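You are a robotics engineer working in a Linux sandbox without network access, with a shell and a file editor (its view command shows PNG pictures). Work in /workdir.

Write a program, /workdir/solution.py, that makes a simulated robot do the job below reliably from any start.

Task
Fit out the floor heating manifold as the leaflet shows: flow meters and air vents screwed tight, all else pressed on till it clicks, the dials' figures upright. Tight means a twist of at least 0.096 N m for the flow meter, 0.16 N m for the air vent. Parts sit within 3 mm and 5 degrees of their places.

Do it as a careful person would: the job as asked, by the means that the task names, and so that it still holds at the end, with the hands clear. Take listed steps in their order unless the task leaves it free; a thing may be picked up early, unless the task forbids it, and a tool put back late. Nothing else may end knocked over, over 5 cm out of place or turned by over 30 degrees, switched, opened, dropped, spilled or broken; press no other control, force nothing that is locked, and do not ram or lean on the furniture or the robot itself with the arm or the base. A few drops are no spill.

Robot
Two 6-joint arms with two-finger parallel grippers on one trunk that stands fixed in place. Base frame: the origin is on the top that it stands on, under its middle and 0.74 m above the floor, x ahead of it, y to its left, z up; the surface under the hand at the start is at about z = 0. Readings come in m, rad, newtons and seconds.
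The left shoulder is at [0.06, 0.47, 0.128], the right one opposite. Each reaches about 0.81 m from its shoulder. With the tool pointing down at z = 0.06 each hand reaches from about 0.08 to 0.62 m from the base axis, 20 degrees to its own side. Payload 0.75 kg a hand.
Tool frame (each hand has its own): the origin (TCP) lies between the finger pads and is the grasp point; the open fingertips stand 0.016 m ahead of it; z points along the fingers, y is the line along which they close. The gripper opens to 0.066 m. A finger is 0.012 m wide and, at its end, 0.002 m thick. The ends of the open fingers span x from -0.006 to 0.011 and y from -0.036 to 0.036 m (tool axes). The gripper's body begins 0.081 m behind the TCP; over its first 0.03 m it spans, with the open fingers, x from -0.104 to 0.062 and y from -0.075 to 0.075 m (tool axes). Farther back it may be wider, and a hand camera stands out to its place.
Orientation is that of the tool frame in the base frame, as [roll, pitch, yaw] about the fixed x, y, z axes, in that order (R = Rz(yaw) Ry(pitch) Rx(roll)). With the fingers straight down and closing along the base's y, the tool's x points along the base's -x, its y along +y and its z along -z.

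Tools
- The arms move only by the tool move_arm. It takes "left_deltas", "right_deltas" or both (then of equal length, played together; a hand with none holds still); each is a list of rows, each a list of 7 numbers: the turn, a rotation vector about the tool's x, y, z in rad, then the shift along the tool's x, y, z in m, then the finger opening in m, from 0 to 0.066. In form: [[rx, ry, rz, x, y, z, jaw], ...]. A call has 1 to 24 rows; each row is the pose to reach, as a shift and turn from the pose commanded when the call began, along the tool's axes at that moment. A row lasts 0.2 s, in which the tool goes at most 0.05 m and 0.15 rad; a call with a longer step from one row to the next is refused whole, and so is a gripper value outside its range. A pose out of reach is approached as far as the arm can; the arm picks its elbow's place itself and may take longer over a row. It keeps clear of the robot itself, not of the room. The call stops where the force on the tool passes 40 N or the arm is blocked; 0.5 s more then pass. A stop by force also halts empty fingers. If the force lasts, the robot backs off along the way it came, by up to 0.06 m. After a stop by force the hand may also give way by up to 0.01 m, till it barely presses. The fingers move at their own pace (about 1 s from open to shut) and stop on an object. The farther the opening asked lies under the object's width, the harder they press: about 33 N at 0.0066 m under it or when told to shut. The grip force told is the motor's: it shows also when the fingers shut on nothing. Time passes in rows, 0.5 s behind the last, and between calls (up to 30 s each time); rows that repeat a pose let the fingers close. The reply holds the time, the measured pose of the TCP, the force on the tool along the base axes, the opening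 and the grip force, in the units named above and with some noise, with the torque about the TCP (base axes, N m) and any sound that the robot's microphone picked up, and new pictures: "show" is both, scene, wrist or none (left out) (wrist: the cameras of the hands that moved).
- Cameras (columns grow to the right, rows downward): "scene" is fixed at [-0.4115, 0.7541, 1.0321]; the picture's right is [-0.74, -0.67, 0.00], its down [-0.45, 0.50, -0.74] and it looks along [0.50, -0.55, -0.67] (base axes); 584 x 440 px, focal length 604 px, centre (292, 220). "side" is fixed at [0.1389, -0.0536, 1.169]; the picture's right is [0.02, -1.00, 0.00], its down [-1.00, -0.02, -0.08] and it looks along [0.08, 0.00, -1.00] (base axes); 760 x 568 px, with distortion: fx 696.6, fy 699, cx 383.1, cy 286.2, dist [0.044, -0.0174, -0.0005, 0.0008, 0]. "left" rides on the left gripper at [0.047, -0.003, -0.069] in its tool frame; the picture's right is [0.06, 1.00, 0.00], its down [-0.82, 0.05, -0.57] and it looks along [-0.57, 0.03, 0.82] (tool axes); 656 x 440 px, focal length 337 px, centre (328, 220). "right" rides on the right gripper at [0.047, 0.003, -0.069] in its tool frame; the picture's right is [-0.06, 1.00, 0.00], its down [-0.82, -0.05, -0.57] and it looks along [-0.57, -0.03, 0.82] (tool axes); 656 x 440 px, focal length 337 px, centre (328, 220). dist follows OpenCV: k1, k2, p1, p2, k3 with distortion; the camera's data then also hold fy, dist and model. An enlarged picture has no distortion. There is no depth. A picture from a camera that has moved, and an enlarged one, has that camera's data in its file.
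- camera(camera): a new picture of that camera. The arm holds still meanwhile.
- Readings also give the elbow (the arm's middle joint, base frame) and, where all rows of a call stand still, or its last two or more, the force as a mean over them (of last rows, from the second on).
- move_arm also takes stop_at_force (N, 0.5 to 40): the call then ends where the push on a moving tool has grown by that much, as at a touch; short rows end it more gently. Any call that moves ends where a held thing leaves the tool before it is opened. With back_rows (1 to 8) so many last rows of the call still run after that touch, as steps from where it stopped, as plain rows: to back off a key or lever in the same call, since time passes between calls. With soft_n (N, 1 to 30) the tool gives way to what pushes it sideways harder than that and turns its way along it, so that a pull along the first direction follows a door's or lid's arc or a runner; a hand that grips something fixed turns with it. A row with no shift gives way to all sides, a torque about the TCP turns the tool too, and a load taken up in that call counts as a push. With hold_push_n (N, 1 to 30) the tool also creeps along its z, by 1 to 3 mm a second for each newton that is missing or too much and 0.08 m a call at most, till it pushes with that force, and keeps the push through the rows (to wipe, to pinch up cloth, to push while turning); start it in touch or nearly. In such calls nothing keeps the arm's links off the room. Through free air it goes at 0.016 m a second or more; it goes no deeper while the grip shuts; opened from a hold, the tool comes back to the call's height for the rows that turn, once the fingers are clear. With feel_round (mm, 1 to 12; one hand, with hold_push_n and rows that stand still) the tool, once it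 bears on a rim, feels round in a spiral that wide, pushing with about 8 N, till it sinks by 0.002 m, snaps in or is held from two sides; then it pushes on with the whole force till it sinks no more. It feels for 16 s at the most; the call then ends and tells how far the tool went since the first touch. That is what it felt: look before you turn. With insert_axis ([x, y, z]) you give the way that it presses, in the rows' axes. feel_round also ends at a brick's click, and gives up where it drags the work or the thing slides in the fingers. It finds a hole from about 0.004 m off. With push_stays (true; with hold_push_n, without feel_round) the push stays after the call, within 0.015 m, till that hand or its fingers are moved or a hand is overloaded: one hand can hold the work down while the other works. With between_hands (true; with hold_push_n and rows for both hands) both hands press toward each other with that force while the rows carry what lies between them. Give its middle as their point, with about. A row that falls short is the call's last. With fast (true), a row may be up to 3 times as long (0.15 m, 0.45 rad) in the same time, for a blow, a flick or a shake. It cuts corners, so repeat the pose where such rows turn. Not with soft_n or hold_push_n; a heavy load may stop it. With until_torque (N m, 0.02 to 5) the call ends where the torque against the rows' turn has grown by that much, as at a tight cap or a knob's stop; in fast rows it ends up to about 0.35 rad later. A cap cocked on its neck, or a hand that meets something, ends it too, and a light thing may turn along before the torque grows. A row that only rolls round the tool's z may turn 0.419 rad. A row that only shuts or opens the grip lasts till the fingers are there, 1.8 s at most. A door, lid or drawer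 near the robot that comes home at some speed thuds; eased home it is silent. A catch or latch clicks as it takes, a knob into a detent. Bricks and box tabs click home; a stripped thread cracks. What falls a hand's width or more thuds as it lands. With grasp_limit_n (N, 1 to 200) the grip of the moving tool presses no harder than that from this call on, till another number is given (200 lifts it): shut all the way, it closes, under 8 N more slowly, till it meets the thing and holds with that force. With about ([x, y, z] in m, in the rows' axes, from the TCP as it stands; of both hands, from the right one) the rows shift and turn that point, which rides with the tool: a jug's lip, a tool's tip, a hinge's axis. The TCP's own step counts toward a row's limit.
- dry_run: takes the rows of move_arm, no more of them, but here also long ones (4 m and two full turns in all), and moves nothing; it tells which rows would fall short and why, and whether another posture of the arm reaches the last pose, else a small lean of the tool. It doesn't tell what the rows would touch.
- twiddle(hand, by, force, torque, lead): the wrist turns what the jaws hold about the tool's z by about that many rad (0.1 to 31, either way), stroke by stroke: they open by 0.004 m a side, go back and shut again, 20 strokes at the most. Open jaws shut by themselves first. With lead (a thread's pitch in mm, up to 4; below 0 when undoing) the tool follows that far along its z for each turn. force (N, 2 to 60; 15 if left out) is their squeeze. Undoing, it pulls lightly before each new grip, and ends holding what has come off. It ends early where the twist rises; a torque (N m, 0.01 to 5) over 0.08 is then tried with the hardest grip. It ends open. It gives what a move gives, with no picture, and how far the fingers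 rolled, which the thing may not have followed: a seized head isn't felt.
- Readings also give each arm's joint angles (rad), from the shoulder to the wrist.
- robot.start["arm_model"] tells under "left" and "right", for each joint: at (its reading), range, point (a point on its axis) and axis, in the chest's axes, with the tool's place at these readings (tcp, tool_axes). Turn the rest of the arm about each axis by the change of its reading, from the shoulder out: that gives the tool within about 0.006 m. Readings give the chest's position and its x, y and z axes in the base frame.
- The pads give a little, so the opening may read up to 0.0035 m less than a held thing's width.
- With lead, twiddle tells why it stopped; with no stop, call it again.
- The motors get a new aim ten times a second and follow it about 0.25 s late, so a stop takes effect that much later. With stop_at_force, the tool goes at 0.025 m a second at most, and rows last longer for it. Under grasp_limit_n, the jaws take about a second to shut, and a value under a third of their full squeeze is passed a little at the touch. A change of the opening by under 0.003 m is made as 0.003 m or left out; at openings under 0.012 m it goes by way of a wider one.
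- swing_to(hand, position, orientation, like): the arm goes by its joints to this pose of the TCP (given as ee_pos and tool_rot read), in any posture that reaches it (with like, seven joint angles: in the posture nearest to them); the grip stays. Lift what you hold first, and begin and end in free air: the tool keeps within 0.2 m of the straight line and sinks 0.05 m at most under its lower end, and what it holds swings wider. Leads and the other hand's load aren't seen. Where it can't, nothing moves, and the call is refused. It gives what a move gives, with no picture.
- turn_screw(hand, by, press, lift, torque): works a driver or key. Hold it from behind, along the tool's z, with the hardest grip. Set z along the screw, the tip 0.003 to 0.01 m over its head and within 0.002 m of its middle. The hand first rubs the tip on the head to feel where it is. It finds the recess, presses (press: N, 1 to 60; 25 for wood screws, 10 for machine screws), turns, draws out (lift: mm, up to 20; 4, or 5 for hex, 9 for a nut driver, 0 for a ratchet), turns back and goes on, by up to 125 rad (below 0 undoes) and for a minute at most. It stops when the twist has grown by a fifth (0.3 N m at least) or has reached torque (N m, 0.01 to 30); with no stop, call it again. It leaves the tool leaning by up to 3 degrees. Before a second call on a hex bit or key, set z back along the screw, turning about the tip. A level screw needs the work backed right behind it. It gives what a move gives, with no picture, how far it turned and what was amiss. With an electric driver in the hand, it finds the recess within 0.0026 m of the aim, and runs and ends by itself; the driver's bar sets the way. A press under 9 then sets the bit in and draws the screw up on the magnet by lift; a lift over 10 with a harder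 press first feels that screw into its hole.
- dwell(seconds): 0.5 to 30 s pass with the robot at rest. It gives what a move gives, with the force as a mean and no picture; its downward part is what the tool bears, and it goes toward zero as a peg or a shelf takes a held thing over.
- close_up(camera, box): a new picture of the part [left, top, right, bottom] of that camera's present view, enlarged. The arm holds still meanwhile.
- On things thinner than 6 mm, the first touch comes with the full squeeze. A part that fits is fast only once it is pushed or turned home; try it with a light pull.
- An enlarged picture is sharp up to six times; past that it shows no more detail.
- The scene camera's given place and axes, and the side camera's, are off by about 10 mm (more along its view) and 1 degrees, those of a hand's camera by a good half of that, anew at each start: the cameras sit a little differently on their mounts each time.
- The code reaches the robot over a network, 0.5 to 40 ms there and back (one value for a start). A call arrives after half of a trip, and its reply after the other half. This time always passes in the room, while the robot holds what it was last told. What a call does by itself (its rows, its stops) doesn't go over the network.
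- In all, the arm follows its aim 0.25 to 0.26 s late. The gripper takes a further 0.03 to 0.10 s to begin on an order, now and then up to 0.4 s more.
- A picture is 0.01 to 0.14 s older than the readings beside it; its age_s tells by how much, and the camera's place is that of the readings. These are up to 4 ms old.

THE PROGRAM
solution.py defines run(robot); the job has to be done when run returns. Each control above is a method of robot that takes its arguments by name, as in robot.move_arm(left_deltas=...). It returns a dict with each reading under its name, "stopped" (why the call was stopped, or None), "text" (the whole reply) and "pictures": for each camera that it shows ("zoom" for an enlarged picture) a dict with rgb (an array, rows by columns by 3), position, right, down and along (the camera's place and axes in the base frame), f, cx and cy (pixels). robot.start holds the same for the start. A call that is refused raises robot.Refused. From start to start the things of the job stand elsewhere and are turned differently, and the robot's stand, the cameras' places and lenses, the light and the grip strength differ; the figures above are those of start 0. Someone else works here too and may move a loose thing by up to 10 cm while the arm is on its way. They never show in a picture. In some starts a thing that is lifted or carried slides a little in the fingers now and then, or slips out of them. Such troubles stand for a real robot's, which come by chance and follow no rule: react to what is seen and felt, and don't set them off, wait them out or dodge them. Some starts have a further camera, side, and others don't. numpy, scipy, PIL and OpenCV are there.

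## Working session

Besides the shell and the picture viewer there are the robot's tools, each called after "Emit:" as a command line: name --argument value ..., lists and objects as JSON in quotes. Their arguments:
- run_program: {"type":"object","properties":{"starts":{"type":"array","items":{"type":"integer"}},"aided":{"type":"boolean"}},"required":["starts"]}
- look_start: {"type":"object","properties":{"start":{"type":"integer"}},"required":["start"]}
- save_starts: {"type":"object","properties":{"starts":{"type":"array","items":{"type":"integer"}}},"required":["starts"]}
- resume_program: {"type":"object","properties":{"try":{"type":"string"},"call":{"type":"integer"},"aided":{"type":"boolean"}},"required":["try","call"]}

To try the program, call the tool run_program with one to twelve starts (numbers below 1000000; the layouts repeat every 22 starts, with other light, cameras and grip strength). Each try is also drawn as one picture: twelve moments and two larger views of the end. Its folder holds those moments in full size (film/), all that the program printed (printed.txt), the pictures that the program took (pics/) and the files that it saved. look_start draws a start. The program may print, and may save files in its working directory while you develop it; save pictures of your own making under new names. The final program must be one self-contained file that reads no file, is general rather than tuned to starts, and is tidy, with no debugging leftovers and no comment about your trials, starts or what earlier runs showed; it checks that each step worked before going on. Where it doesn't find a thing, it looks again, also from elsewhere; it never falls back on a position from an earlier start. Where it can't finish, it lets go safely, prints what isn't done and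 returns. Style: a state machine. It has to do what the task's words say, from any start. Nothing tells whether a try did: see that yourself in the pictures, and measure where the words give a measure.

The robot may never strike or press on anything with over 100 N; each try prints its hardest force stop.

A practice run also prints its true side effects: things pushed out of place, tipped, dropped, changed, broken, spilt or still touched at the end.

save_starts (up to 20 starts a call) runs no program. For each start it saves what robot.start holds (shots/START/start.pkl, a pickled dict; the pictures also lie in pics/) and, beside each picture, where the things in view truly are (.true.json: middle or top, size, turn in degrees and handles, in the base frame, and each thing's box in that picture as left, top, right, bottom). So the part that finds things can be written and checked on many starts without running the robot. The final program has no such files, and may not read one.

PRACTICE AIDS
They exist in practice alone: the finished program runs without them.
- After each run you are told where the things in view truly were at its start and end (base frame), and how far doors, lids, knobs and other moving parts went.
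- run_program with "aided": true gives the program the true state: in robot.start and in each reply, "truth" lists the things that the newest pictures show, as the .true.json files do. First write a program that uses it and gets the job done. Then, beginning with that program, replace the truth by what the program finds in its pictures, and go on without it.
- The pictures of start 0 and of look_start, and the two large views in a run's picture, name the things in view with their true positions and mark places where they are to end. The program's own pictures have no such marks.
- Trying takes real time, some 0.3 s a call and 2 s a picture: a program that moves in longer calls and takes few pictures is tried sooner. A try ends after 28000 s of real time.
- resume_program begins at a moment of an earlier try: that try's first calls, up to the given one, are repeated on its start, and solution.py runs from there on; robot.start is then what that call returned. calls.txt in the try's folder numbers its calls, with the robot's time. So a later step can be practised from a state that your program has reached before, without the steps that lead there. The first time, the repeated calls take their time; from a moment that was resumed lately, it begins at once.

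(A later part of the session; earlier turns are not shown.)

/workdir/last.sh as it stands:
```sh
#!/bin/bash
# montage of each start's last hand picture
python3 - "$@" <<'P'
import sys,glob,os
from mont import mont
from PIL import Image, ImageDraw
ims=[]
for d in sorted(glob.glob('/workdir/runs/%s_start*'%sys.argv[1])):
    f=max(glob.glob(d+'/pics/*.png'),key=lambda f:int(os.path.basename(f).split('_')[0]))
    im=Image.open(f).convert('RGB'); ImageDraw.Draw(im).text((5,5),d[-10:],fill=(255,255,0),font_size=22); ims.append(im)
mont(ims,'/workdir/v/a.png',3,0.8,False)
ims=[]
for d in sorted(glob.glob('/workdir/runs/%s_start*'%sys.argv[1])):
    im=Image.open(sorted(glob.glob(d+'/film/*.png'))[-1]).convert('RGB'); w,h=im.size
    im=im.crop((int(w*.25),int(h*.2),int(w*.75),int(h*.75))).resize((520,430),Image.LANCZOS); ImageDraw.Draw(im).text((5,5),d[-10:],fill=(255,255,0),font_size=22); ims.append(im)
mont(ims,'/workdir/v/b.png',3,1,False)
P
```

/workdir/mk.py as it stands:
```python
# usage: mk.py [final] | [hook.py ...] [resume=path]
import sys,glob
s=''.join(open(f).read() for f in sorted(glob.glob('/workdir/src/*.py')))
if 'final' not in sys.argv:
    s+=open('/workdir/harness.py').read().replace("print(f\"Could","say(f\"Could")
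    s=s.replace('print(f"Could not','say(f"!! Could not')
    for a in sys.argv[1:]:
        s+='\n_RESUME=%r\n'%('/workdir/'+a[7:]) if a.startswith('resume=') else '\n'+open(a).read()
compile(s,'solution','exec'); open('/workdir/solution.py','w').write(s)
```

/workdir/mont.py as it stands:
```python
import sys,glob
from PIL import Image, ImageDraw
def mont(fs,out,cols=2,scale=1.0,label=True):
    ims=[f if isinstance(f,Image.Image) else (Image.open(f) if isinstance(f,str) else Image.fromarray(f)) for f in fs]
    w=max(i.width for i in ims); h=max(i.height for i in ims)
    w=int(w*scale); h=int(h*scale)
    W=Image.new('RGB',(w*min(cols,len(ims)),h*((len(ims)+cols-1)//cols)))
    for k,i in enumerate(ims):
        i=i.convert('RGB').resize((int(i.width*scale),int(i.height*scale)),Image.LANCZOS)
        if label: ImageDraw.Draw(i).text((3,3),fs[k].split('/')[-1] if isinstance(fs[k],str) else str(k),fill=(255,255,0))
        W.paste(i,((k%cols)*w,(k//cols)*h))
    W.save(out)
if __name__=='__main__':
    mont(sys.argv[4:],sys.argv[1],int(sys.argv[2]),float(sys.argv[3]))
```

```bash
cd /workdir && python3 mk.py final && grep -c -i -E "harness|truth" solution.py; awk 'length>120' solution.py | wc -l; cp solution.py keep/final_1220.py; tar czf keep/src_1220.tgz src mk.py harness.py; ./last.sh 044
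```

```text
0
0
```

View /workdir/v/a.png

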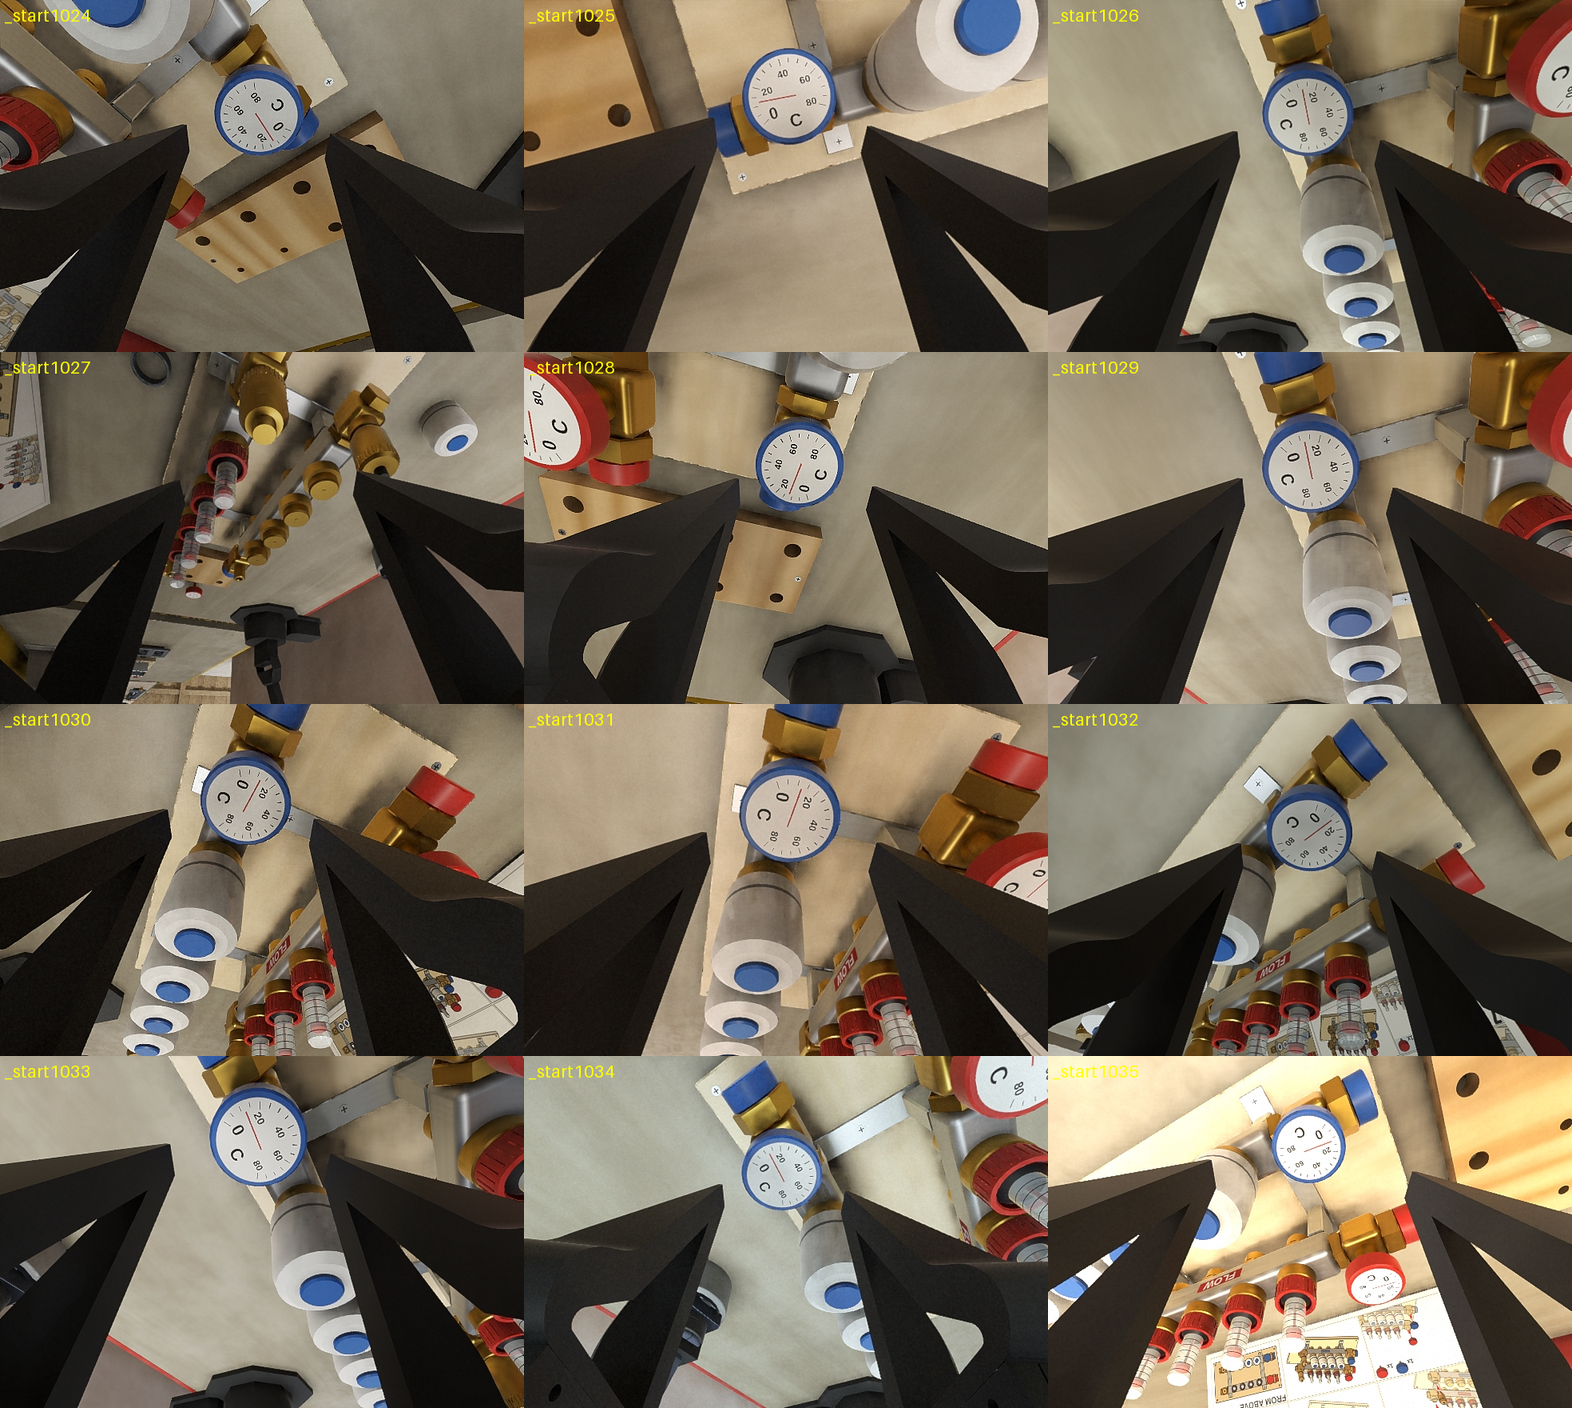

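View /workdir/v/b.png

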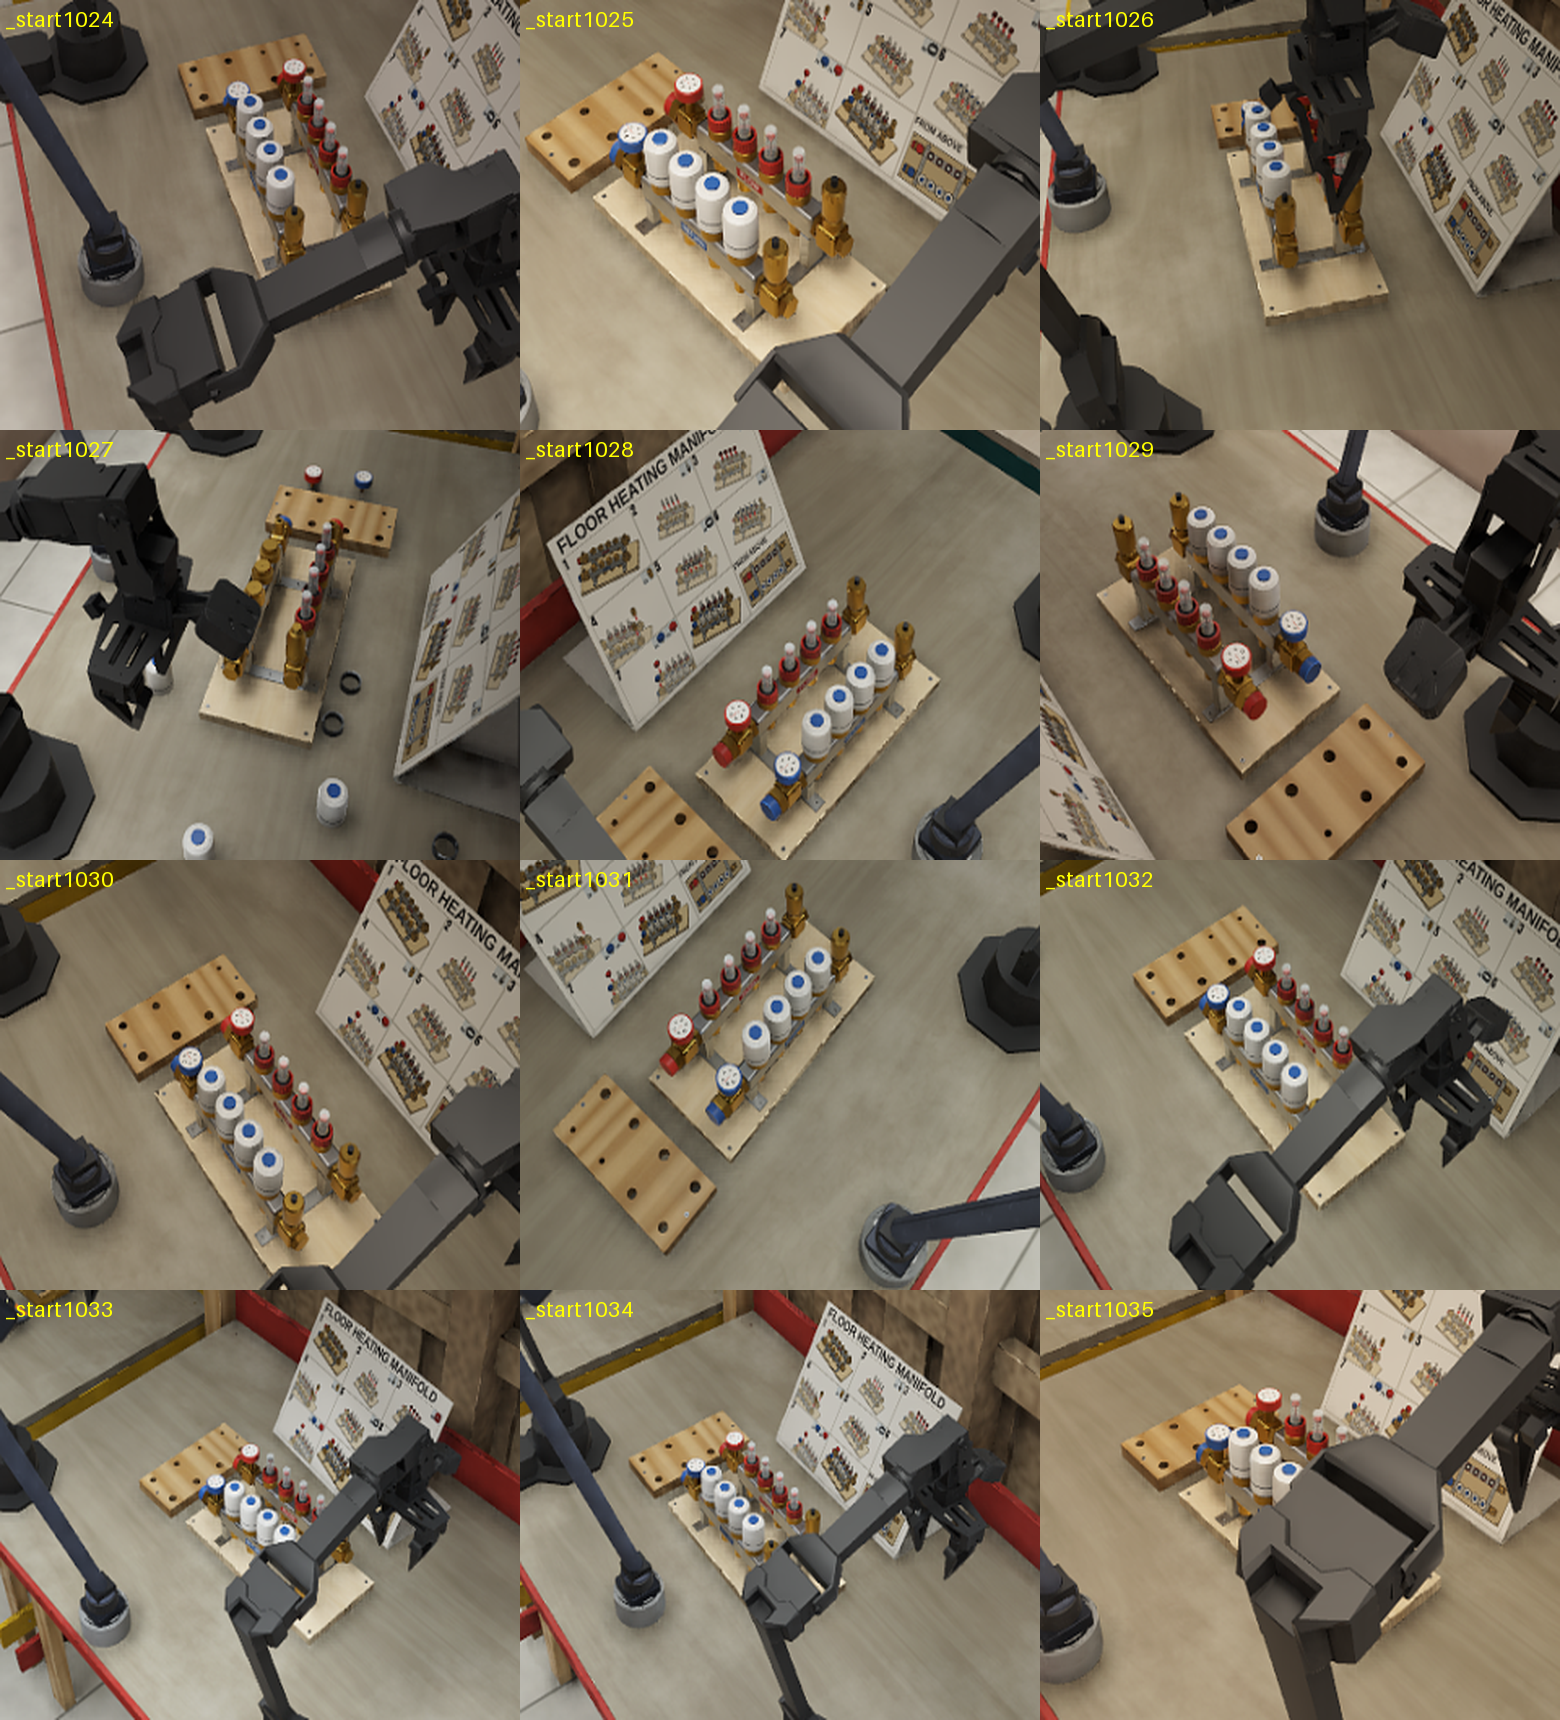

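Emit:
run_program --starts '[1036,1037,1038,1039,1040,1041,1042,1043,1044,1045,1046,1047]' --aided false

```text
start 1036: the program ran to its end; ended at 1682 s after 1291 calls; force stops 0; side effects: none; picture: runs/048_start1036/film.png
truly, at the start (base frame, m): flow meter middle [0.232, -0.095, 0.011], turned -168.0 degrees; locking collar middle [0.661, -0.338, 0.008], turned -58.0 degrees; adapter ring middle [0.433, -0.395, 0.006], turned -165.0 degrees; valve actuator middle [0.342, -0.375, 0.026], turned -8.0 degrees; flow meter middle [0.315, 0.272, 0.011], turned 7.0 degrees; locking collar middle [0.492, -0.35, 0.008], turned 171.0 degrees; adapter ring middle [0.257, -0.539, 0.006], turned 29.0 degrees; valve actuator middle [0.177, -0.195, 0.026], turned -150.0 degrees; flow meter middle [0.539, 0.158, 0.011], turned 64.0 degrees; locking collar middle [0.415, -0.468, 0.008], turned 91.0 degrees; adapter ring middle [0.194, -0.336, 0.006], turned -41.0 degrees; valve actuator middle [0.638, -0.408, 0.026], turned 178.0 degrees; flow meter middle [0.51, -0.134, 0.011], turned 76.0 degrees; locking collar middle [0.435, -0.582, 0.008], turned 14.0 degrees; adapter ring middle [0.514, -0.242, 0.006], turned 161.0 degrees; valve actuator middle [0.56, -0.466, 0.026], turned 53.0 degrees
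truly, at the end (base frame, m): flow meter middle [0.415, -0.045, 0.134], turned 55.0 degrees; locking collar middle [0.415, -0.045, 0.121], turned 1.0 degrees; adapter ring middle [0.315, -0.145, 0.104], turned -125.0 degrees; valve actuator middle [0.315, -0.095, 0.128], turned 32.0 degrees; flow meter middle [0.415, -0.195, 0.134], turned 115.0 degrees; locking collar middle [0.415, -0.095, 0.121], turned 111.0 degrees; adapter ring middle [0.315, -0.095, 0.104], turned 95.0 degrees; valve actuator middle [0.315, -0.045, 0.128], turned -160.0 degrees; flow meter middle [0.415, -0.145, 0.134], turned 175.0 degrees; locking collar middle [0.415, -0.145, 0.121], turned 141.0 degrees; adapter ring middle [0.315, -0.045, 0.104], turned -42.0 degrees; valve actuator middle [0.315, -0.195, 0.128], turned -138.0 degrees; flow meter middle [0.415, -0.095, 0.134], turned -35.0 degrees; locking collar middle [0.415, -0.195, 0.121], turned 84.0 degrees; adapter ring middle [0.315, -0.195, 0.104], turned -179.0 degrees; valve actuator middle [0.315, -0.145, 0.128], turned 113.0 degrees
Could not take the part: stopped in row 4 (left hand): the held thing left the tool; the commanded pose is now the measured one.
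Could not take the part: the part is not in the grip.
Could not take the part: the part is not in the grip.
The manifold is fitted out.

start 1037: the program ran to its end; ended at 1671 s after 1252 calls; force stops 0; side effects: none; picture: runs/048_start1037/film.png
truly, at the start (base frame, m): flow meter middle [0.44, 0.086, 0.011], turned -13.0 degrees; locking collar middle [0.302, -0.321, 0.008], turned -170.0 degrees; adapter ring middle [0.462, -0.11, 0.006], turned 163.0 degrees; valve actuator middle [0.117, -0.164, 0.026], turned -53.0 degrees; flow meter middle [0.53, 0.269, 0.011], turned -70.0 degrees; locking collar middle [0.259, -0.423, 0.008], turned -54.0 degrees; adapter ring middle [0.1, -0.285, 0.006], turned 122.0 degrees; valve actuator middle [0.321, -0.241, 0.026], turned -123.0 degrees; flow meter middle [0.183, 0.09, 0.011], turned 145.0 degrees; locking collar middle [0.393, -0.286, 0.008], turned 81.0 degrees; adapter ring middle [0.232, -0.255, 0.006], turned 175.0 degrees; valve actuator middle [0.472, -0.318, 0.026], turned -67.0 degrees; flow meter middle [0.506, 0.155, 0.011], turned 97.0 degrees; locking collar middle [0.461, -0.178, 0.008], turned 91.0 degrees; adapter ring middle [0.521, -0.238, 0.006], turned -70.0 degrees; valve actuator middle [0.477, -0.455, 0.026], turned 76.0 degrees
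truly, at the end (base frame, m): flow meter middle [0.365, -0.045, 0.134], turned -41.0 degrees; locking collar middle [0.365, 0.005, 0.121], turned -81.0 degrees; adapter ring middle [0.265, 0.105, 0.104], turned 133.0 degrees; valve actuator middle [0.265, 0.005, 0.128], turned -63.0 degrees; flow meter middle [0.365, 0.055, 0.134], turned -74.0 degrees; locking collar middle [0.365, -0.045, 0.121], turned -135.0 degrees; adapter ring middle [0.265, 0.005, 0.104], turned 112.0 degrees; valve actuator middle [0.265, -0.045, 0.128], turned -103.0 degrees; flow meter middle [0.365, 0.005, 0.134], turned -44.0 degrees; locking collar middle [0.365, 0.105, 0.121], turned 159.0 degrees; adapter ring middle [0.265, -0.045, 0.104], turned -175.0 degrees; valve actuator middle [0.265, 0.105, 0.128], turned -127.0 degrees; flow meter middle [0.365, 0.105, 0.134], turned 40.0 degrees; locking collar middle [0.365, 0.055, 0.121], turned 21.0 degrees; adapter ring middle [0.265, 0.055, 0.104], turned -31.0 degrees; valve actuator middle [0.265, 0.055, 0.128], turned 147.0 degrees
The manifold is fitted out.

start 1038: the program ran to its end; ended at 1584 s after 1229 calls; force stops 0; side effects: none; picture: runs/048_start1038/film.png
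truly, at the start (base frame, m): flow meter middle [0.008, 0.325, 0.011], turned -150.0 degrees; locking collar middle [0.207, -0.458, 0.008], turned 112.0 degrees; adapter ring middle [0.162, -0.191, 0.006], turned -75.0 degrees; valve actuator middle [0.35, -0.322, 0.026], turned -63.0 degrees; flow meter middle [0.191, 0.018, 0.011], turned 177.0 degrees; locking collar middle [0.46, 0.03, 0.008], turned 19.0 degrees; adapter ring middle [0.12, 0.041, 0.006], turned 177.0 degrees; valve actuator middle [0.333, -0.443, 0.026], turned 174.0 degrees; flow meter middle [0.384, 0.238, 0.011], turned -90.0 degrees; locking collar middle [0.41, -0.235, 0.008], turned -85.0 degrees; adapter ring middle [0.494, -0.192, 0.006], turned 160.0 degrees; valve actuator middle [0.652, -0.28, 0.026], turned -14.0 degrees; flow meter middle [0.451, 0.142, 0.011], turned 29.0 degrees; locking collar middle [0.468, -0.086, 0.008], turned 84.0 degrees; adapter ring middle [0.029, -0.169, 0.006], turned 37.0 degrees; valve actuator middle [0.609, -0.374, 0.026], turned 18.0 degrees
truly, at the end (base frame, m): flow meter middle [0.365, 0.005, 0.134], turned -167.0 degrees; locking collar middle [0.365, -0.045, 0.121], turned 21.0 degrees; adapter ring middle [0.265, 0.005, 0.104], turned -84.0 degrees; valve actuator middle [0.265, -0.045, 0.128], turned -23.0 degrees; flow meter middle [0.365, 0.105, 0.134], turned -96.0 degrees; locking collar middle [0.365, 0.105, 0.121], turned 79.0 degrees; adapter ring middle [0.265, 0.055, 0.104], turned -173.0 degrees; valve actuator middle [0.265, 0.005, 0.128], turned -127.0 degrees; flow meter middle [0.365, -0.045, 0.134], turned 136.0 degrees; locking collar middle [0.365, 0.005, 0.121], turned -44.0 degrees; adapter ring middle [0.265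, 0.105, 0.104], turned -124.0 degrees; valve actuator middle [0.265, 0.105, 0.128], turned 36.0 degrees; flow meter middle [0.365, 0.055, 0.134], turned -90.0 degrees; locking collar middle [0.365, 0.055, 0.121], turned 44.0 degrees; adapter ring middle [0.265, -0.045, 0.104], turned 26.0 degrees; valve actuator middle [0.265, 0.055, 0.128], turned 89.0 degrees
The manifold is fitted out.

start 1039: the program ran to its end; ended at 1539 s after 1215 calls; force stops 0; side effects: none; picture: runs/048_start1039/film.png
truly, at the start (base frame, m): flow meter middle [0.32, 0.299, 0.011], turned 50.0 degrees; locking collar middle [0.273, -0.366, 0.008], turned -102.0 degrees; adapter ring middle [0.201, -0.345, 0.006], turned -108.0 degrees; valve actuator middle [0.313, -0.463, 0.026], turned -121.0 degrees; flow meter middle [0.253, -0.157, 0.019], turned 86.0 degrees; locking collar middle [0.202, -0.519, 0.008], turned 121.0 degrees; adapter ring middle [0.416, -0.41, 0.006], turned -100.0 degrees; valve actuator middle [0.477, -0.523, 0.026], turned 121.0 degrees; flow meter middle [0.582, 0.258, 0.011], turned 30.0 degrees; locking collar middle [0.2, -0.138, 0.008], turned -170.0 degrees; adapter ring middle [0.395, -0.476, 0.006], turned -164.0 degrees; valve actuator middle [0.614, -0.403, 0.026], turned 138.0 degrees; flow meter middle [0.222, -0.067, 0.011], turned -138.0 degrees; locking collar middle [0.5, -0.089, 0.008], turned 142.0 degrees; adapter ring middle [0.366, -0.562, 0.006], turned 52.0 degrees; valve actuator middle [0.514, -0.207, 0.026], turned -102.0 degrees
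truly, at the end (base frame, m): flow meter middle [0.415, -0.145, 0.134], turned -81.0 degrees; locking collar middle [0.415, -0.095, 0.121], turned 148.0 degrees; adapter ring middle [0.315, -0.045, 0.104], turned -107.0 degrees; valve actuator middle [0.315, -0.045, 0.128], turned -61.0 degrees; flow meter middle [0.415, -0.095, 0.134], turned 167.0 degrees; locking collar middle [0.415, -0.195, 0.121], turned -179.0 degrees; adapter ring middle [0.315, -0.195, 0.104], turned -60.0 degrees; valve actuator middle [0.315, -0.095, 0.128], turned -170.0 degrees; flow meter middle [0.415, -0.195, 0.134], turned -65.0 degrees; locking collar middle [0.415, -0.145, 0.121], turned 170.0 degrees; adapter ring middle [0.315, -0.145, 0.104], turned -115.0 degrees; valve actuator middle [0.315, -0.195, 0.128], turned 8.0 degrees; flow meter middle [0.415, -0.045, 0.134], turned 151.0 degrees; locking collar middle [0.415, -0.045, 0.121], turned 10.0 degrees; adapter ring middle [0.315, -0.095, 0.104], turned 132.0 degrees; valve actuator middle [0.315, -0.145, 0.128], turned -72.0 degrees
The manifold is fitted out.

start 1040: the program ran to its end; ended at 1528 s after 1192 calls; force stops 0; side effects: none; picture: runs/048_start1040/film.png
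truly, at the start (base frame, m): flow meter middle [0.198, 0.059, 0.011], turned -73.0 degrees; locking collar middle [0.196, -0.082, 0.008], turned -175.0 degrees; adapter ring middle [0.514, -0.287, 0.006], turned -108.0 degrees; valve actuator middle [0.314, -0.457, 0.026], turned 151.0 degrees; flow meter middle [0.28, 0.091, 0.011], turned -132.0 degrees; locking collar middle [0.239, -0.486, 0.008], turned -177.0 degrees; adapter ring middle [0.138, -0.24, 0.006], turned -70.0 degrees; valve actuator middle [0.41, -0.52, 0.026], turned 173.0 degrees; flow meter middle [0.502, -0.152, 0.011], turned 7.0 degrees; locking collar middle [0.479, -0.578, 0.008], turned 178.0 degrees; adapter ring middle [0.507, -0.35, 0.006], turned -32.0 degrees; valve actuator middle [0.188, -0.567, 0.026], turned 81.0 degrees; flow meter middle [0.527, 0.244, 0.011], turned 57.0 degrees; locking collar middle [0.592, -0.426, 0.008], turned -6.0 degrees; adapter ring middle [0.207, -0.375, 0.006], turned 25.0 degrees; valve actuator middle [0.408, -0.404, 0.026], turned 147.0 degrees
truly, at the end (base frame, m): flow meter middle [0.415, -0.145, 0.134], turned -25.0 degrees; locking collar middle [0.415, -0.095, 0.121], turned -145.0 degrees; adapter ring middle [0.315, -0.195, 0.104], turned -78.0 degrees; valve actuator middle [0.315, -0.045, 0.128], turned -150.0 degrees; flow meter middle [0.415, -0.045, 0.134], turned 15.0 degrees; locking collar middle [0.415, -0.195, 0.121], turned -87.0 degrees; adapter ring middle [0.315, -0.095, 0.104], turned -79.0 degrees; valve actuator middle [0.315, -0.095, 0.128], turned -117.0 degrees; flow meter middle [0.415, -0.195, 0.134], turned -24.0 degrees; locking collar middle [0.415, -0.045, 0.121], turned -92.0 degrees; adapter ring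 middle [0.315, -0.145, 0.104], turned -1.0 degrees; valve actuator middle [0.315, -0.195, 0.128], turned -179.0 degrees; flow meter middle [0.415, -0.095, 0.134], turned 131.0 degrees; locking collar middle [0.415, -0.145, 0.121], turned 43.0 degrees; adapter ring middle [0.315, -0.045, 0.104], turned 15.0 degrees; valve actuator middle [0.315, -0.145, 0.128], turned -163.0 degrees
The manifold is fitted out.

start 1041: the program ran to its end; ended at 2078 s after 1617 calls; force stops 0; side effects: none; picture: runs/048_start1041/film.png
truly, at the start (base frame, m): flow meter middle [0.228, -0.087, 0.011], turned -130.0 degrees; locking collar middle [0.214, -0.153, 0.008], turned -24.0 degrees; adapter ring middle [0.622, -0.378, 0.006], turned -105.0 degrees; valve actuator middle [0.532, -0.296, 0.026], turned 72.0 degrees; flow meter middle [0.541, 0.084, 0.011], turned 41.0 degrees; locking collar middle [0.473, -0.424, 0.008], turned -32.0 degrees; adapter ring middle [0.569, -0.539, 0.006], turned 166.0 degrees; valve actuator middle [0.372, -0.391, 0.026], turned -31.0 degrees; flow meter middle [0.399, 0.301, 0.011], turned 151.0 degrees; locking collar middle [0.505, -0.171, 0.008], turned -58.0 degrees; adapter ring middle [0.204, -0.465, 0.006], turned 69.0 degrees; valve actuator middle [0.294, -0.405, 0.026], turned 79.0 degrees; flow meter middle [0.235, 0.149, 0.011], turned 125.0 degrees; locking collar middle [0.223, -0.213, 0.008], turned 7.0 degrees; adapter ring middle [0.473, -0.52, 0.006], turned 178.0 degrees; valve actuator middle [0.354, -0.559, 0.026], turned -58.0 degrees
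truly, at the end (base frame, m): flow meter middle [0.415, -0.095, 0.134], turned 154.0 degrees; locking collar middle [0.415, -0.145, 0.121], turned -105.0 degrees; adapter ring middle [0.315, -0.145, 0.104], turned -154.0 degrees; valve actuator middle [0.315, -0.195, 0.128], turned 82.0 degrees; flow meter middle [0.415, -0.145, 0.134], turned -51.0 degrees; locking collar middle [0.415, -0.195, 0.121], turned 18.0 degrees; adapter ring middle [0.315, -0.095, 0.104], turned -144.0 degrees; valve actuator middle [0.315, -0.145, 0.128], turned 19.0 degrees; flow meter middle [0.415, -0.195, 0.134], turned 105.0 degrees; locking collar middle [0.415, -0.045, 0.121], turned -109.0 degrees; adapter ring middle [0.315, -0.195, 0.104], turned 129.0 degrees; valve actuator middle [0.315, -0.045, 0.128], turned 129.0 degrees; flow meter middle [0.415, -0.045, 0.134], turned 165.0 degrees; locking collar middle [0.415, -0.095, 0.121], turned 147.0 degrees; adapter ring middle [0.315, -0.045, 0.104], turned -112.0 degrees; valve actuator middle [0.315, -0.095, 0.128], turned 32.0 degrees
Could not lay the part on the table for another grip: stopped in row 8 (left hand): the held thing left the tool; the commanded pose is now the measured one.
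The manifold is fitted out.

start 1042: the program ran to its end; ended at 1816 s after 1327 calls; force stops 0; side effects: none; picture: runs/048_start1042/film.png
truly, at the start (base frame, m): flow meter middle [0.238, 0.311, 0.011], turned 151.0 degrees; locking collar middle [0.114, -0.184, 0.008], turned -118.0 degrees; adapter ring middle [0.185, -0.155, 0.006], turned 154.0 degrees; valve actuator middle [0.146, -0.337, 0.026], turned -67.0 degrees; flow meter middle [0.41, 0.203, 0.011], turned 66.0 degrees; locking collar middle [0.337, -0.435, 0.008], turned 175.0 degrees; adapter ring middle [0.155, 0.047, 0.006], turned -176.0 degrees; valve actuator middle [0.439, -0.435, 0.026], turned 141.0 degrees; flow meter middle [0.256, -0.016, 0.02], turned -153.0 degrees; locking collar middle [0.549, -0.089, 0.008], turned 109.0 degrees; adapter ring middle [0.326, -0.37, 0.006], turned 19.0 degrees; valve actuator middle [0.537, -0.24, 0.026], turned -180.0 degrees; flow meter middle [0.544, 0.359, 0.011], turned 16.0 degrees; locking collar middle [0.305, -0.289, 0.008], turned 35.0 degrees; adapter ring middle [0.192, -0.233, 0.006], turned 155.0 degrees; valve actuator middle [0.452, -0.322, 0.026], turned -47.0 degrees
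truly, at the end (base frame, m): flow meter middle [0.415, -0.045, 0.134], turned -97.0 degrees; locking collar middle [0.415, -0.045, 0.121], turned -89.0 degrees; adapter ring middle [0.315, -0.095, 0.104], turned 135.0 degrees; valve actuator middle [0.315, -0.045, 0.128], turned -67.0 degrees; flow meter middle [0.415, 0.005, 0.134], turned 26.0 degrees; locking collar middle [0.415, -0.095, 0.121], turned -95.0 degrees; adapter ring middle [0.315, 0.055, 0.104], turned -157.0 degrees; valve actuator middle [0.315, -0.095, 0.128], turned -160.0 degrees; flow meter middle [0.415, 0.055, 0.134], turned -39.0 degrees; locking collar middle [0.415, 0.055, 0.121], turned -99.0 degrees; adapter ring middle [0.315, -0.045, 0.104], turned 59.0 degrees; valve actuator middle [0.315, 0.005, 0.128], turned -130.0 degrees; flow meter middle [0.415, -0.095, 0.134], turned 174.0 degrees; locking collar middle [0.415, 0.005, 0.121], turned 166.0 degrees; adapter ring middle [0.315, 0.005, 0.104], turned -65.0 degrees; valve actuator middle [0.315, 0.055, 0.128], turned -7.0 degrees
The manifold is fitted out.

start 1043: the program ran to its end; ended at 1647 s after 1266 calls; force stops 0; side effects: none; picture: runs/048_start1043/film.png
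truly, at the start (base frame, m): flow meter middle [0.221, -0.057, 0.011], turned 166.0 degrees; locking collar middle [0.507, -0.102, 0.008], turned -175.0 degrees; adapter ring middle [0.422, -0.517, 0.006], turned 33.0 degrees; valve actuator middle [0.411, -0.388, 0.026], turned -23.0 degrees; flow meter middle [0.526, 0.309, 0.011], turned 163.0 degrees; locking collar middle [0.512, -0.376, 0.008], turned 30.0 degrees; adapter ring middle [0.293, -0.507, 0.006], turned 34.0 degrees; valve actuator middle [0.654, -0.443, 0.026], turned -141.0 degrees; flow meter middle [0.231, -0.014, 0.011], turned -81.0 degrees; locking collar middle [0.53, -0.178, 0.008], turned 152.0 degrees; adapter ring middle [0.225, -0.523, 0.006], turned -107.0 degrees; valve actuator middle [0.113, -0.299, 0.026], turned 46.0 degrees; flow meter middle [0.221, 0.267, 0.011], turned 103.0 degrees; locking collar middle [0.339, -0.445, 0.008], turned -160.0 degrees; adapter ring middle [0.546, -0.238, 0.006], turned -8.0 degrees; valve actuator middle [0.508, -0.3, 0.026], turned -97.0 degrees
truly, at the end (base frame, m): flow meter middle [0.415, -0.045, 0.134], turned -50.0 degrees; locking collar middle [0.415, -0.045, 0.121], turned 146.0 degrees; adapter ring middle [0.315, -0.045, 0.104], turned 103.0 degrees; valve actuator middle [0.315, -0.045, 0.128], turned 28.0 degrees; flow meter middle [0.415, -0.195, 0.134], turned -65.0 degrees; locking collar middle [0.415, -0.145, 0.121], turned 67.0 degrees; adapter ring middle [0.315, -0.195, 0.104], turned 94.0 degrees; valve actuator middle [0.315, -0.145, 0.128], turned -51.0 degrees; flow meter middle [0.415, -0.095, 0.134], turned 160.0 degrees; locking collar middle [0.415, -0.195, 0.121], turned 162.0 degrees; adapter ring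 middle [0.315, -0.095, 0.104], turned 4.0 degrees; valve actuator middle [0.315, -0.195, 0.128], turned 36.0 degrees; flow meter middle [0.415, -0.145, 0.134], turned 135.0 degrees; locking collar middle [0.415, -0.095, 0.121], turned 141.0 degrees; adapter ring middle [0.315, -0.145, 0.104], turned -22.0 degrees; valve actuator middle [0.315, -0.095, 0.128], turned -57.0 degrees
The manifold is fitted out.

start 1044: the program ran to its end; ended at 1545 s after 1175 calls; force stops 0; side effects: none; picture: runs/048_start1044/film.png
truly, at the start (base frame, m): flow meter middle [0.166, -0.031, 0.011], turned 95.0 degrees; locking collar middle [0.24, -0.124, 0.008], turned -43.0 degrees; adapter ring middle [0.108, -0.284, 0.006], turned -54.0 degrees; valve actuator middle [0.397, -0.479, 0.026], turned -145.0 degrees; flow meter middle [0.535, -0.035, 0.011], turned 17.0 degrees; locking collar middle [0.215, -0.009, 0.008], turned -165.0 degrees; adapter ring middle [0.278, -0.639, 0.006], turned 70.0 degrees; valve actuator middle [0.365, -0.613, 0.026], turned -157.0 degrees; flow meter middle [0.351, 0.276, 0.011], turned 107.0 degrees; locking collar middle [0.514, -0.169, 0.008], turned -96.0 degrees; adapter ring middle [0.309, -0.402, 0.006], turned 113.0 degrees; valve actuator middle [0.51, -0.419, 0.026], turned 133.0 degrees; flow meter middle [0.398, 0.301, 0.011], turned 52.0 degrees; locking collar middle [0.467, -0.344, 0.008], turned -70.0 degrees; adapter ring middle [0.47, -0.56, 0.006], turned -134.0 degrees; valve actuator middle [0.678, -0.497, 0.026], turned 107.0 degrees
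truly, at the end (base frame, m): flow meter middle [0.415, -0.195, 0.134], turned -54.0 degrees; locking collar middle [0.415, -0.045, 0.121], turned 0.0 degrees; adapter ring middle [0.315, -0.045, 0.104], turned -75.0 degrees; valve actuator middle [0.315, -0.095, 0.128], turned -86.0 degrees; flow meter middle [0.415, -0.045, 0.134], turned 71.0 degrees; locking collar middle [0.415, -0.145, 0.121], turned -175.0 degrees; adapter ring middle [0.315, -0.145, 0.104], turned 155.0 degrees; valve actuator middle [0.315, -0.045, 0.128], turned -76.0 degrees; flow meter middle [0.415, -0.145, 0.134], turned 59.0 degrees; locking collar middle [0.415, -0.195, 0.121], turned -86.0 degrees; adapter ring middle [0.315, -0.095, 0.104], turned 153.0 degrees; valve actuator middle [0.315, -0.145, 0.128], turned -180.0 degrees; flow meter middle [0.415, -0.095, 0.134], turned 96.0 degrees; locking collar middle [0.415, -0.095, 0.121], turned -99.0 degrees; adapter ring middle [0.315, -0.195, 0.104], turned -74.0 degrees; valve actuator middle [0.315, -0.195, 0.128], turned 17.0 degrees
Could not lay the part on the table for another grip: stopped in row 17 (left hand): the held thing left the tool; the commanded pose is now the measured one.
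The manifold is fitted out.

start 1045: the program ran to its end; ended at 1808 s after 1379 calls; force stops 0; side effects: none; picture: runs/048_start1045/film.png
truly, at the start (base frame, m): flow meter middle [0.275, 0.284, 0.011], turned 92.0 degrees; locking collar middle [0.141, -0.254, 0.008], turned -164.0 degrees; adapter ring middle [0.214, -0.086, 0.006], turned -120.0 degrees; valve actuator middle [0.412, -0.384, 0.026], turned -94.0 degrees; flow meter middle [0.218, 0.016, 0.011], turned -145.0 degrees; locking collar middle [0.196, -0.34, 0.008], turned 92.0 degrees; adapter ring middle [0.516, -0.321, 0.006], turned -103.0 degrees; valve actuator middle [0.486, -0.402, 0.026], turned 35.0 degrees; flow meter middle [0.212, 0.207, 0.011], turned 100.0 degrees; locking collar middle [0.525, -0.22, 0.008], turned -144.0 degrees; adapter ring middle [0.122, -0.337, 0.006], turned -110.0 degrees; valve actuator middle [0.237, -0.488, 0.026], turned -22.0 degrees; flow meter middle [0.365, 0.303, 0.011], turned -94.0 degrees; locking collar middle [0.594, -0.361, 0.008], turned 178.0 degrees; adapter ring middle [0.428, -0.48, 0.006], turned 48.0 degrees; valve actuator middle [0.187, -0.598, 0.026], turned -65.0 degrees
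truly, at the end (base frame, m): flow meter middle [0.415, -0.095, 0.134], turned 162.0 degrees; locking collar middle [0.415, -0.145, 0.121], turned 176.0 degrees; adapter ring middle [0.315, -0.095, 0.104], turned -180.0 degrees; valve actuator middle [0.315, -0.095, 0.128], turned -42.0 degrees; flow meter middle [0.415, -0.195, 0.134], turned -25.0 degrees; locking collar middle [0.415, -0.095, 0.121], turned 112.0 degrees; adapter ring middle [0.315, -0.145, 0.104], turned -103.0 degrees; valve actuator middle [0.315, -0.145, 0.128], turned 85.0 degrees; flow meter middle [0.415, -0.045, 0.134], turned 85.0 degrees; locking collar middle [0.415, -0.195, 0.121], turned -145.0 degrees; adapter ring middle [0.315, -0.045, 0.104], turned -120.0 degrees; valve actuator middle [0.315, -0.195, 0.128], turned -71.0 degrees; flow meter middle [0.415, -0.145, 0.134], turned 49.0 degrees; locking collar middle [0.415, -0.045, 0.121], turned 168.0 degrees; adapter ring middle [0.315, -0.195, 0.104], turned 95.0 degrees; valve actuator middle [0.315, -0.045, 0.128], turned 46.0 degrees
Could not take the part: stopped in row 4 (right hand): the held thing left the tool; the commanded pose is now the measured one.
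Could not bring the part over its seat: stopped in row 6 (right hand): the held thing left the tool; the commanded pose is now the measured one.
Could not lay the part on the table for another grip: stopped in row 18 (right hand): the held thing left the tool; the commanded pose is now the measured one.
The manifold is fitted out.

start 1046: the program ran to its end; ended at 1714 s after 1298 calls; force stops 0; side effects: none; picture: runs/048_start1046/film.png
truly, at the start (base frame, m): flow meter middle [0.442, 0.099, 0.011], turned -130.0 degrees; locking collar middle [0.386, -0.36, 0.008], turned 45.0 degrees; adapter ring middle [0.343, -0.487, 0.006], turned -96.0 degrees; valve actuator middle [0.162, -0.251, 0.026], turned 105.0 degrees; flow meter middle [0.168, 0.255, 0.011], turned 138.0 degrees; locking collar middle [0.493, -0.19, 0.008], turned 96.0 degrees; adapter ring middle [0.43, -0.423, 0.006], turned 72.0 degrees; valve actuator middle [0.354, -0.225, 0.026], turned -55.0 degrees; flow meter middle [0.369, 0.24, 0.011], turned 97.0 degrees; locking collar middle [0.481, -0.018, 0.008], turned 60.0 degrees; adapter ring middle [0.245, -0.297, 0.006], turned -50.0 degrees; valve actuator middle [0.192, -0.415, 0.026], turned 64.0 degrees; flow meter middle [0.162, 0.369, 0.011], turned 77.0 degrees; locking collar middle [0.288, -0.226, 0.008], turned 177.0 degrees; adapter ring middle [0.129, -0.01, 0.006], turned 18.0 degrees; valve actuator middle [0.469, -0.344, 0.026], turned 19.0 degrees
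truly, at the end (base frame, m): flow meter middle [0.365, 0.105, 0.134], turned -116.0 degrees; locking collar middle [0.365, 0.005, 0.121], turned 64.0 degrees; adapter ring middle [0.265, -0.045, 0.104], turned -26.0 degrees; valve actuator middle [0.265, -0.045, 0.128], turned 105.0 degrees; flow meter middle [0.365, -0.045, 0.134], turned 166.0 degrees; locking collar middle [0.365, 0.105, 0.121], turned 169.0 degrees; adapter ring middle [0.265, 0.105, 0.104], turned -30.0 degrees; valve actuator middle [0.265, 0.105, 0.128], turned -133.0 degrees; flow meter middle [0.365, 0.055, 0.134], turned 140.0 degrees; locking collar middle [0.365, 0.055, 0.121], turned 69.0 degrees; adapter ring middle [0.265, 0.005, 0.104], turned -33.0 degrees; valve actuator middle [0.265, 0.005, 0.128], turned 114.0 degrees; flow meter middle [0.365, 0.005, 0.134], turned -175.0 degrees; locking collar middle [0.365, -0.045, 0.121], turned 37.0 degrees; adapter ring middle [0.265, 0.055, 0.104], turned 17.0 degrees; valve actuator middle [0.265, 0.055, 0.128], turned 69.0 degrees
The manifold is fitted out.

start 1047: the program ran to its end; ended at 1767 s after 1284 calls; force stops 0; side effects: none; picture: runs/048_start1047/film.png
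truly, at the start (base frame, m): flow meter middle [0.209, -0.049, 0.011], turned 179.0 degrees; locking collar middle [0.51, -0.163, 0.008], turned -22.0 degrees; adapter ring middle [0.513, -0.23, 0.006], turned 49.0 degrees; valve actuator middle [0.349, -0.392, 0.026], turned 132.0 degrees; flow meter middle [0.441, 0.4, 0.011], turned 171.0 degrees; locking collar middle [0.178, -0.169, 0.008], turned -147.0 degrees; adapter ring middle [0.503, -0.48, 0.006], turned 118.0 degrees; valve actuator middle [0.492, -0.355, 0.026], turned -42.0 degrees; flow meter middle [0.534, 0.117, 0.011], turned 65.0 degrees; locking collar middle [0.196, 0.059, 0.008], turned 122.0 degrees; adapter ring middle [0.37, -0.255, 0.006], turned 44.0 degrees; valve actuator middle [0.42, -0.532, 0.026], turned 88.0 degrees; flow meter middle [0.532, 0.043, 0.011], turned 18.0 degrees; locking collar middle [0.561, -0.291, 0.008], turned 5.0 degrees; adapter ring middle [0.221, -0.248, 0.006], turned 72.0 degrees; valve actuator middle [0.196, -0.388, 0.026], turned 104.0 degrees
truly, at the end (base frame, m): flow meter middle [0.415, 0.055, 0.134], turned -85.0 degrees; locking collar middle [0.415, 0.005, 0.121], turned -113.0 degrees; adapter ring middle [0.315, -0.095, 0.104], turned 69.0 degrees; valve actuator middle [0.315, -0.095, 0.128], turned -168.0 degrees; locking collar middle [0.415, -0.095, 0.121], turned -87.0 degrees; adapter ring middle [0.315, 0.055, 0.104], turned 178.0 degrees; valve actuator middle [0.315, 0.005, 0.128], turned 8.0 degrees; flow meter middle [0.415, 0.005, 0.134], turned -170.0 degrees; locking collar middle [0.415, 0.055, 0.121], turned 153.0 degrees; adapter ring middle [0.315, -0.045, 0.104], turned 74.0 degrees; valve actuator middle [0.315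, 0.055, 0.128], turned 158.0 degrees; flow meter middle [0.415, -0.045, 0.134], turned -165.0 degrees; locking collar middle [0.415, -0.045, 0.121], turned 55.0 degrees; adapter ring middle [0.315, 0.005, 0.104], turned -108.0 degrees; air vent middle [0.415, -0.155, 0.134], turned -51.0 degrees; red thermometer middle [0.415, 0.118, 0.121], turned -90.0 degrees
The manifold is fitted out.
```

```bash
cd /workdir && cmp solution.py keep/final_1220.py && echo same && cat last.sh && ./last.sh 048 && ls -la v/a.png v/b.png && wc solution.py
```

```text
same
#!/bin/bash
# montage of each start's last hand picture
python3 - "$@" <<'P'
import sys,glob,os
from mont import mont
from PIL import Image, ImageDraw
ims=[]
for d in sorted(glob.glob('/workdir/runs/%s_start*'%sys.argv[1])):
    f=max(glob.glob(d+'/pics/*.png'),key=lambda f:int(os.path.basename(f).split('_')[0]))
    im=Image.open(f).convert('RGB'); ImageDraw.Draw(im).text((5,5),d[-10:],fill=(255,255,0),font_size=22); ims.append(im)
mont(ims,'/workdir/v/a.png',3,0.8,False)
ims=[]
for d in sorted(glob.glob('/workdir/runs/%s_start*'%sys.argv[1])):
    im=Image.open(sorted(glob.glob(d+'/film/*.png'))[-1]).convert('RGB'); w,h=im.size
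    im=im.crop((int(w*.25),int(h*.2),int(w*.75),int(h*.75))).resize((520,430),Image.LANCZOS); ImageDraw.Draw(im).text((5,5),d[-10:],fill=(255,255,0),font_size=22); ims.append(im)
mont(ims,'/workdir/v/b.png',3,1,False)
P
-rw-r--r-- 1 agent agent 2949766 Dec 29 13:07 v/a.png
-rw-r--r-- 1 agent agent 3111041 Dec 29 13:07 v/b.png
  2551  15817 126947 solution.py
```

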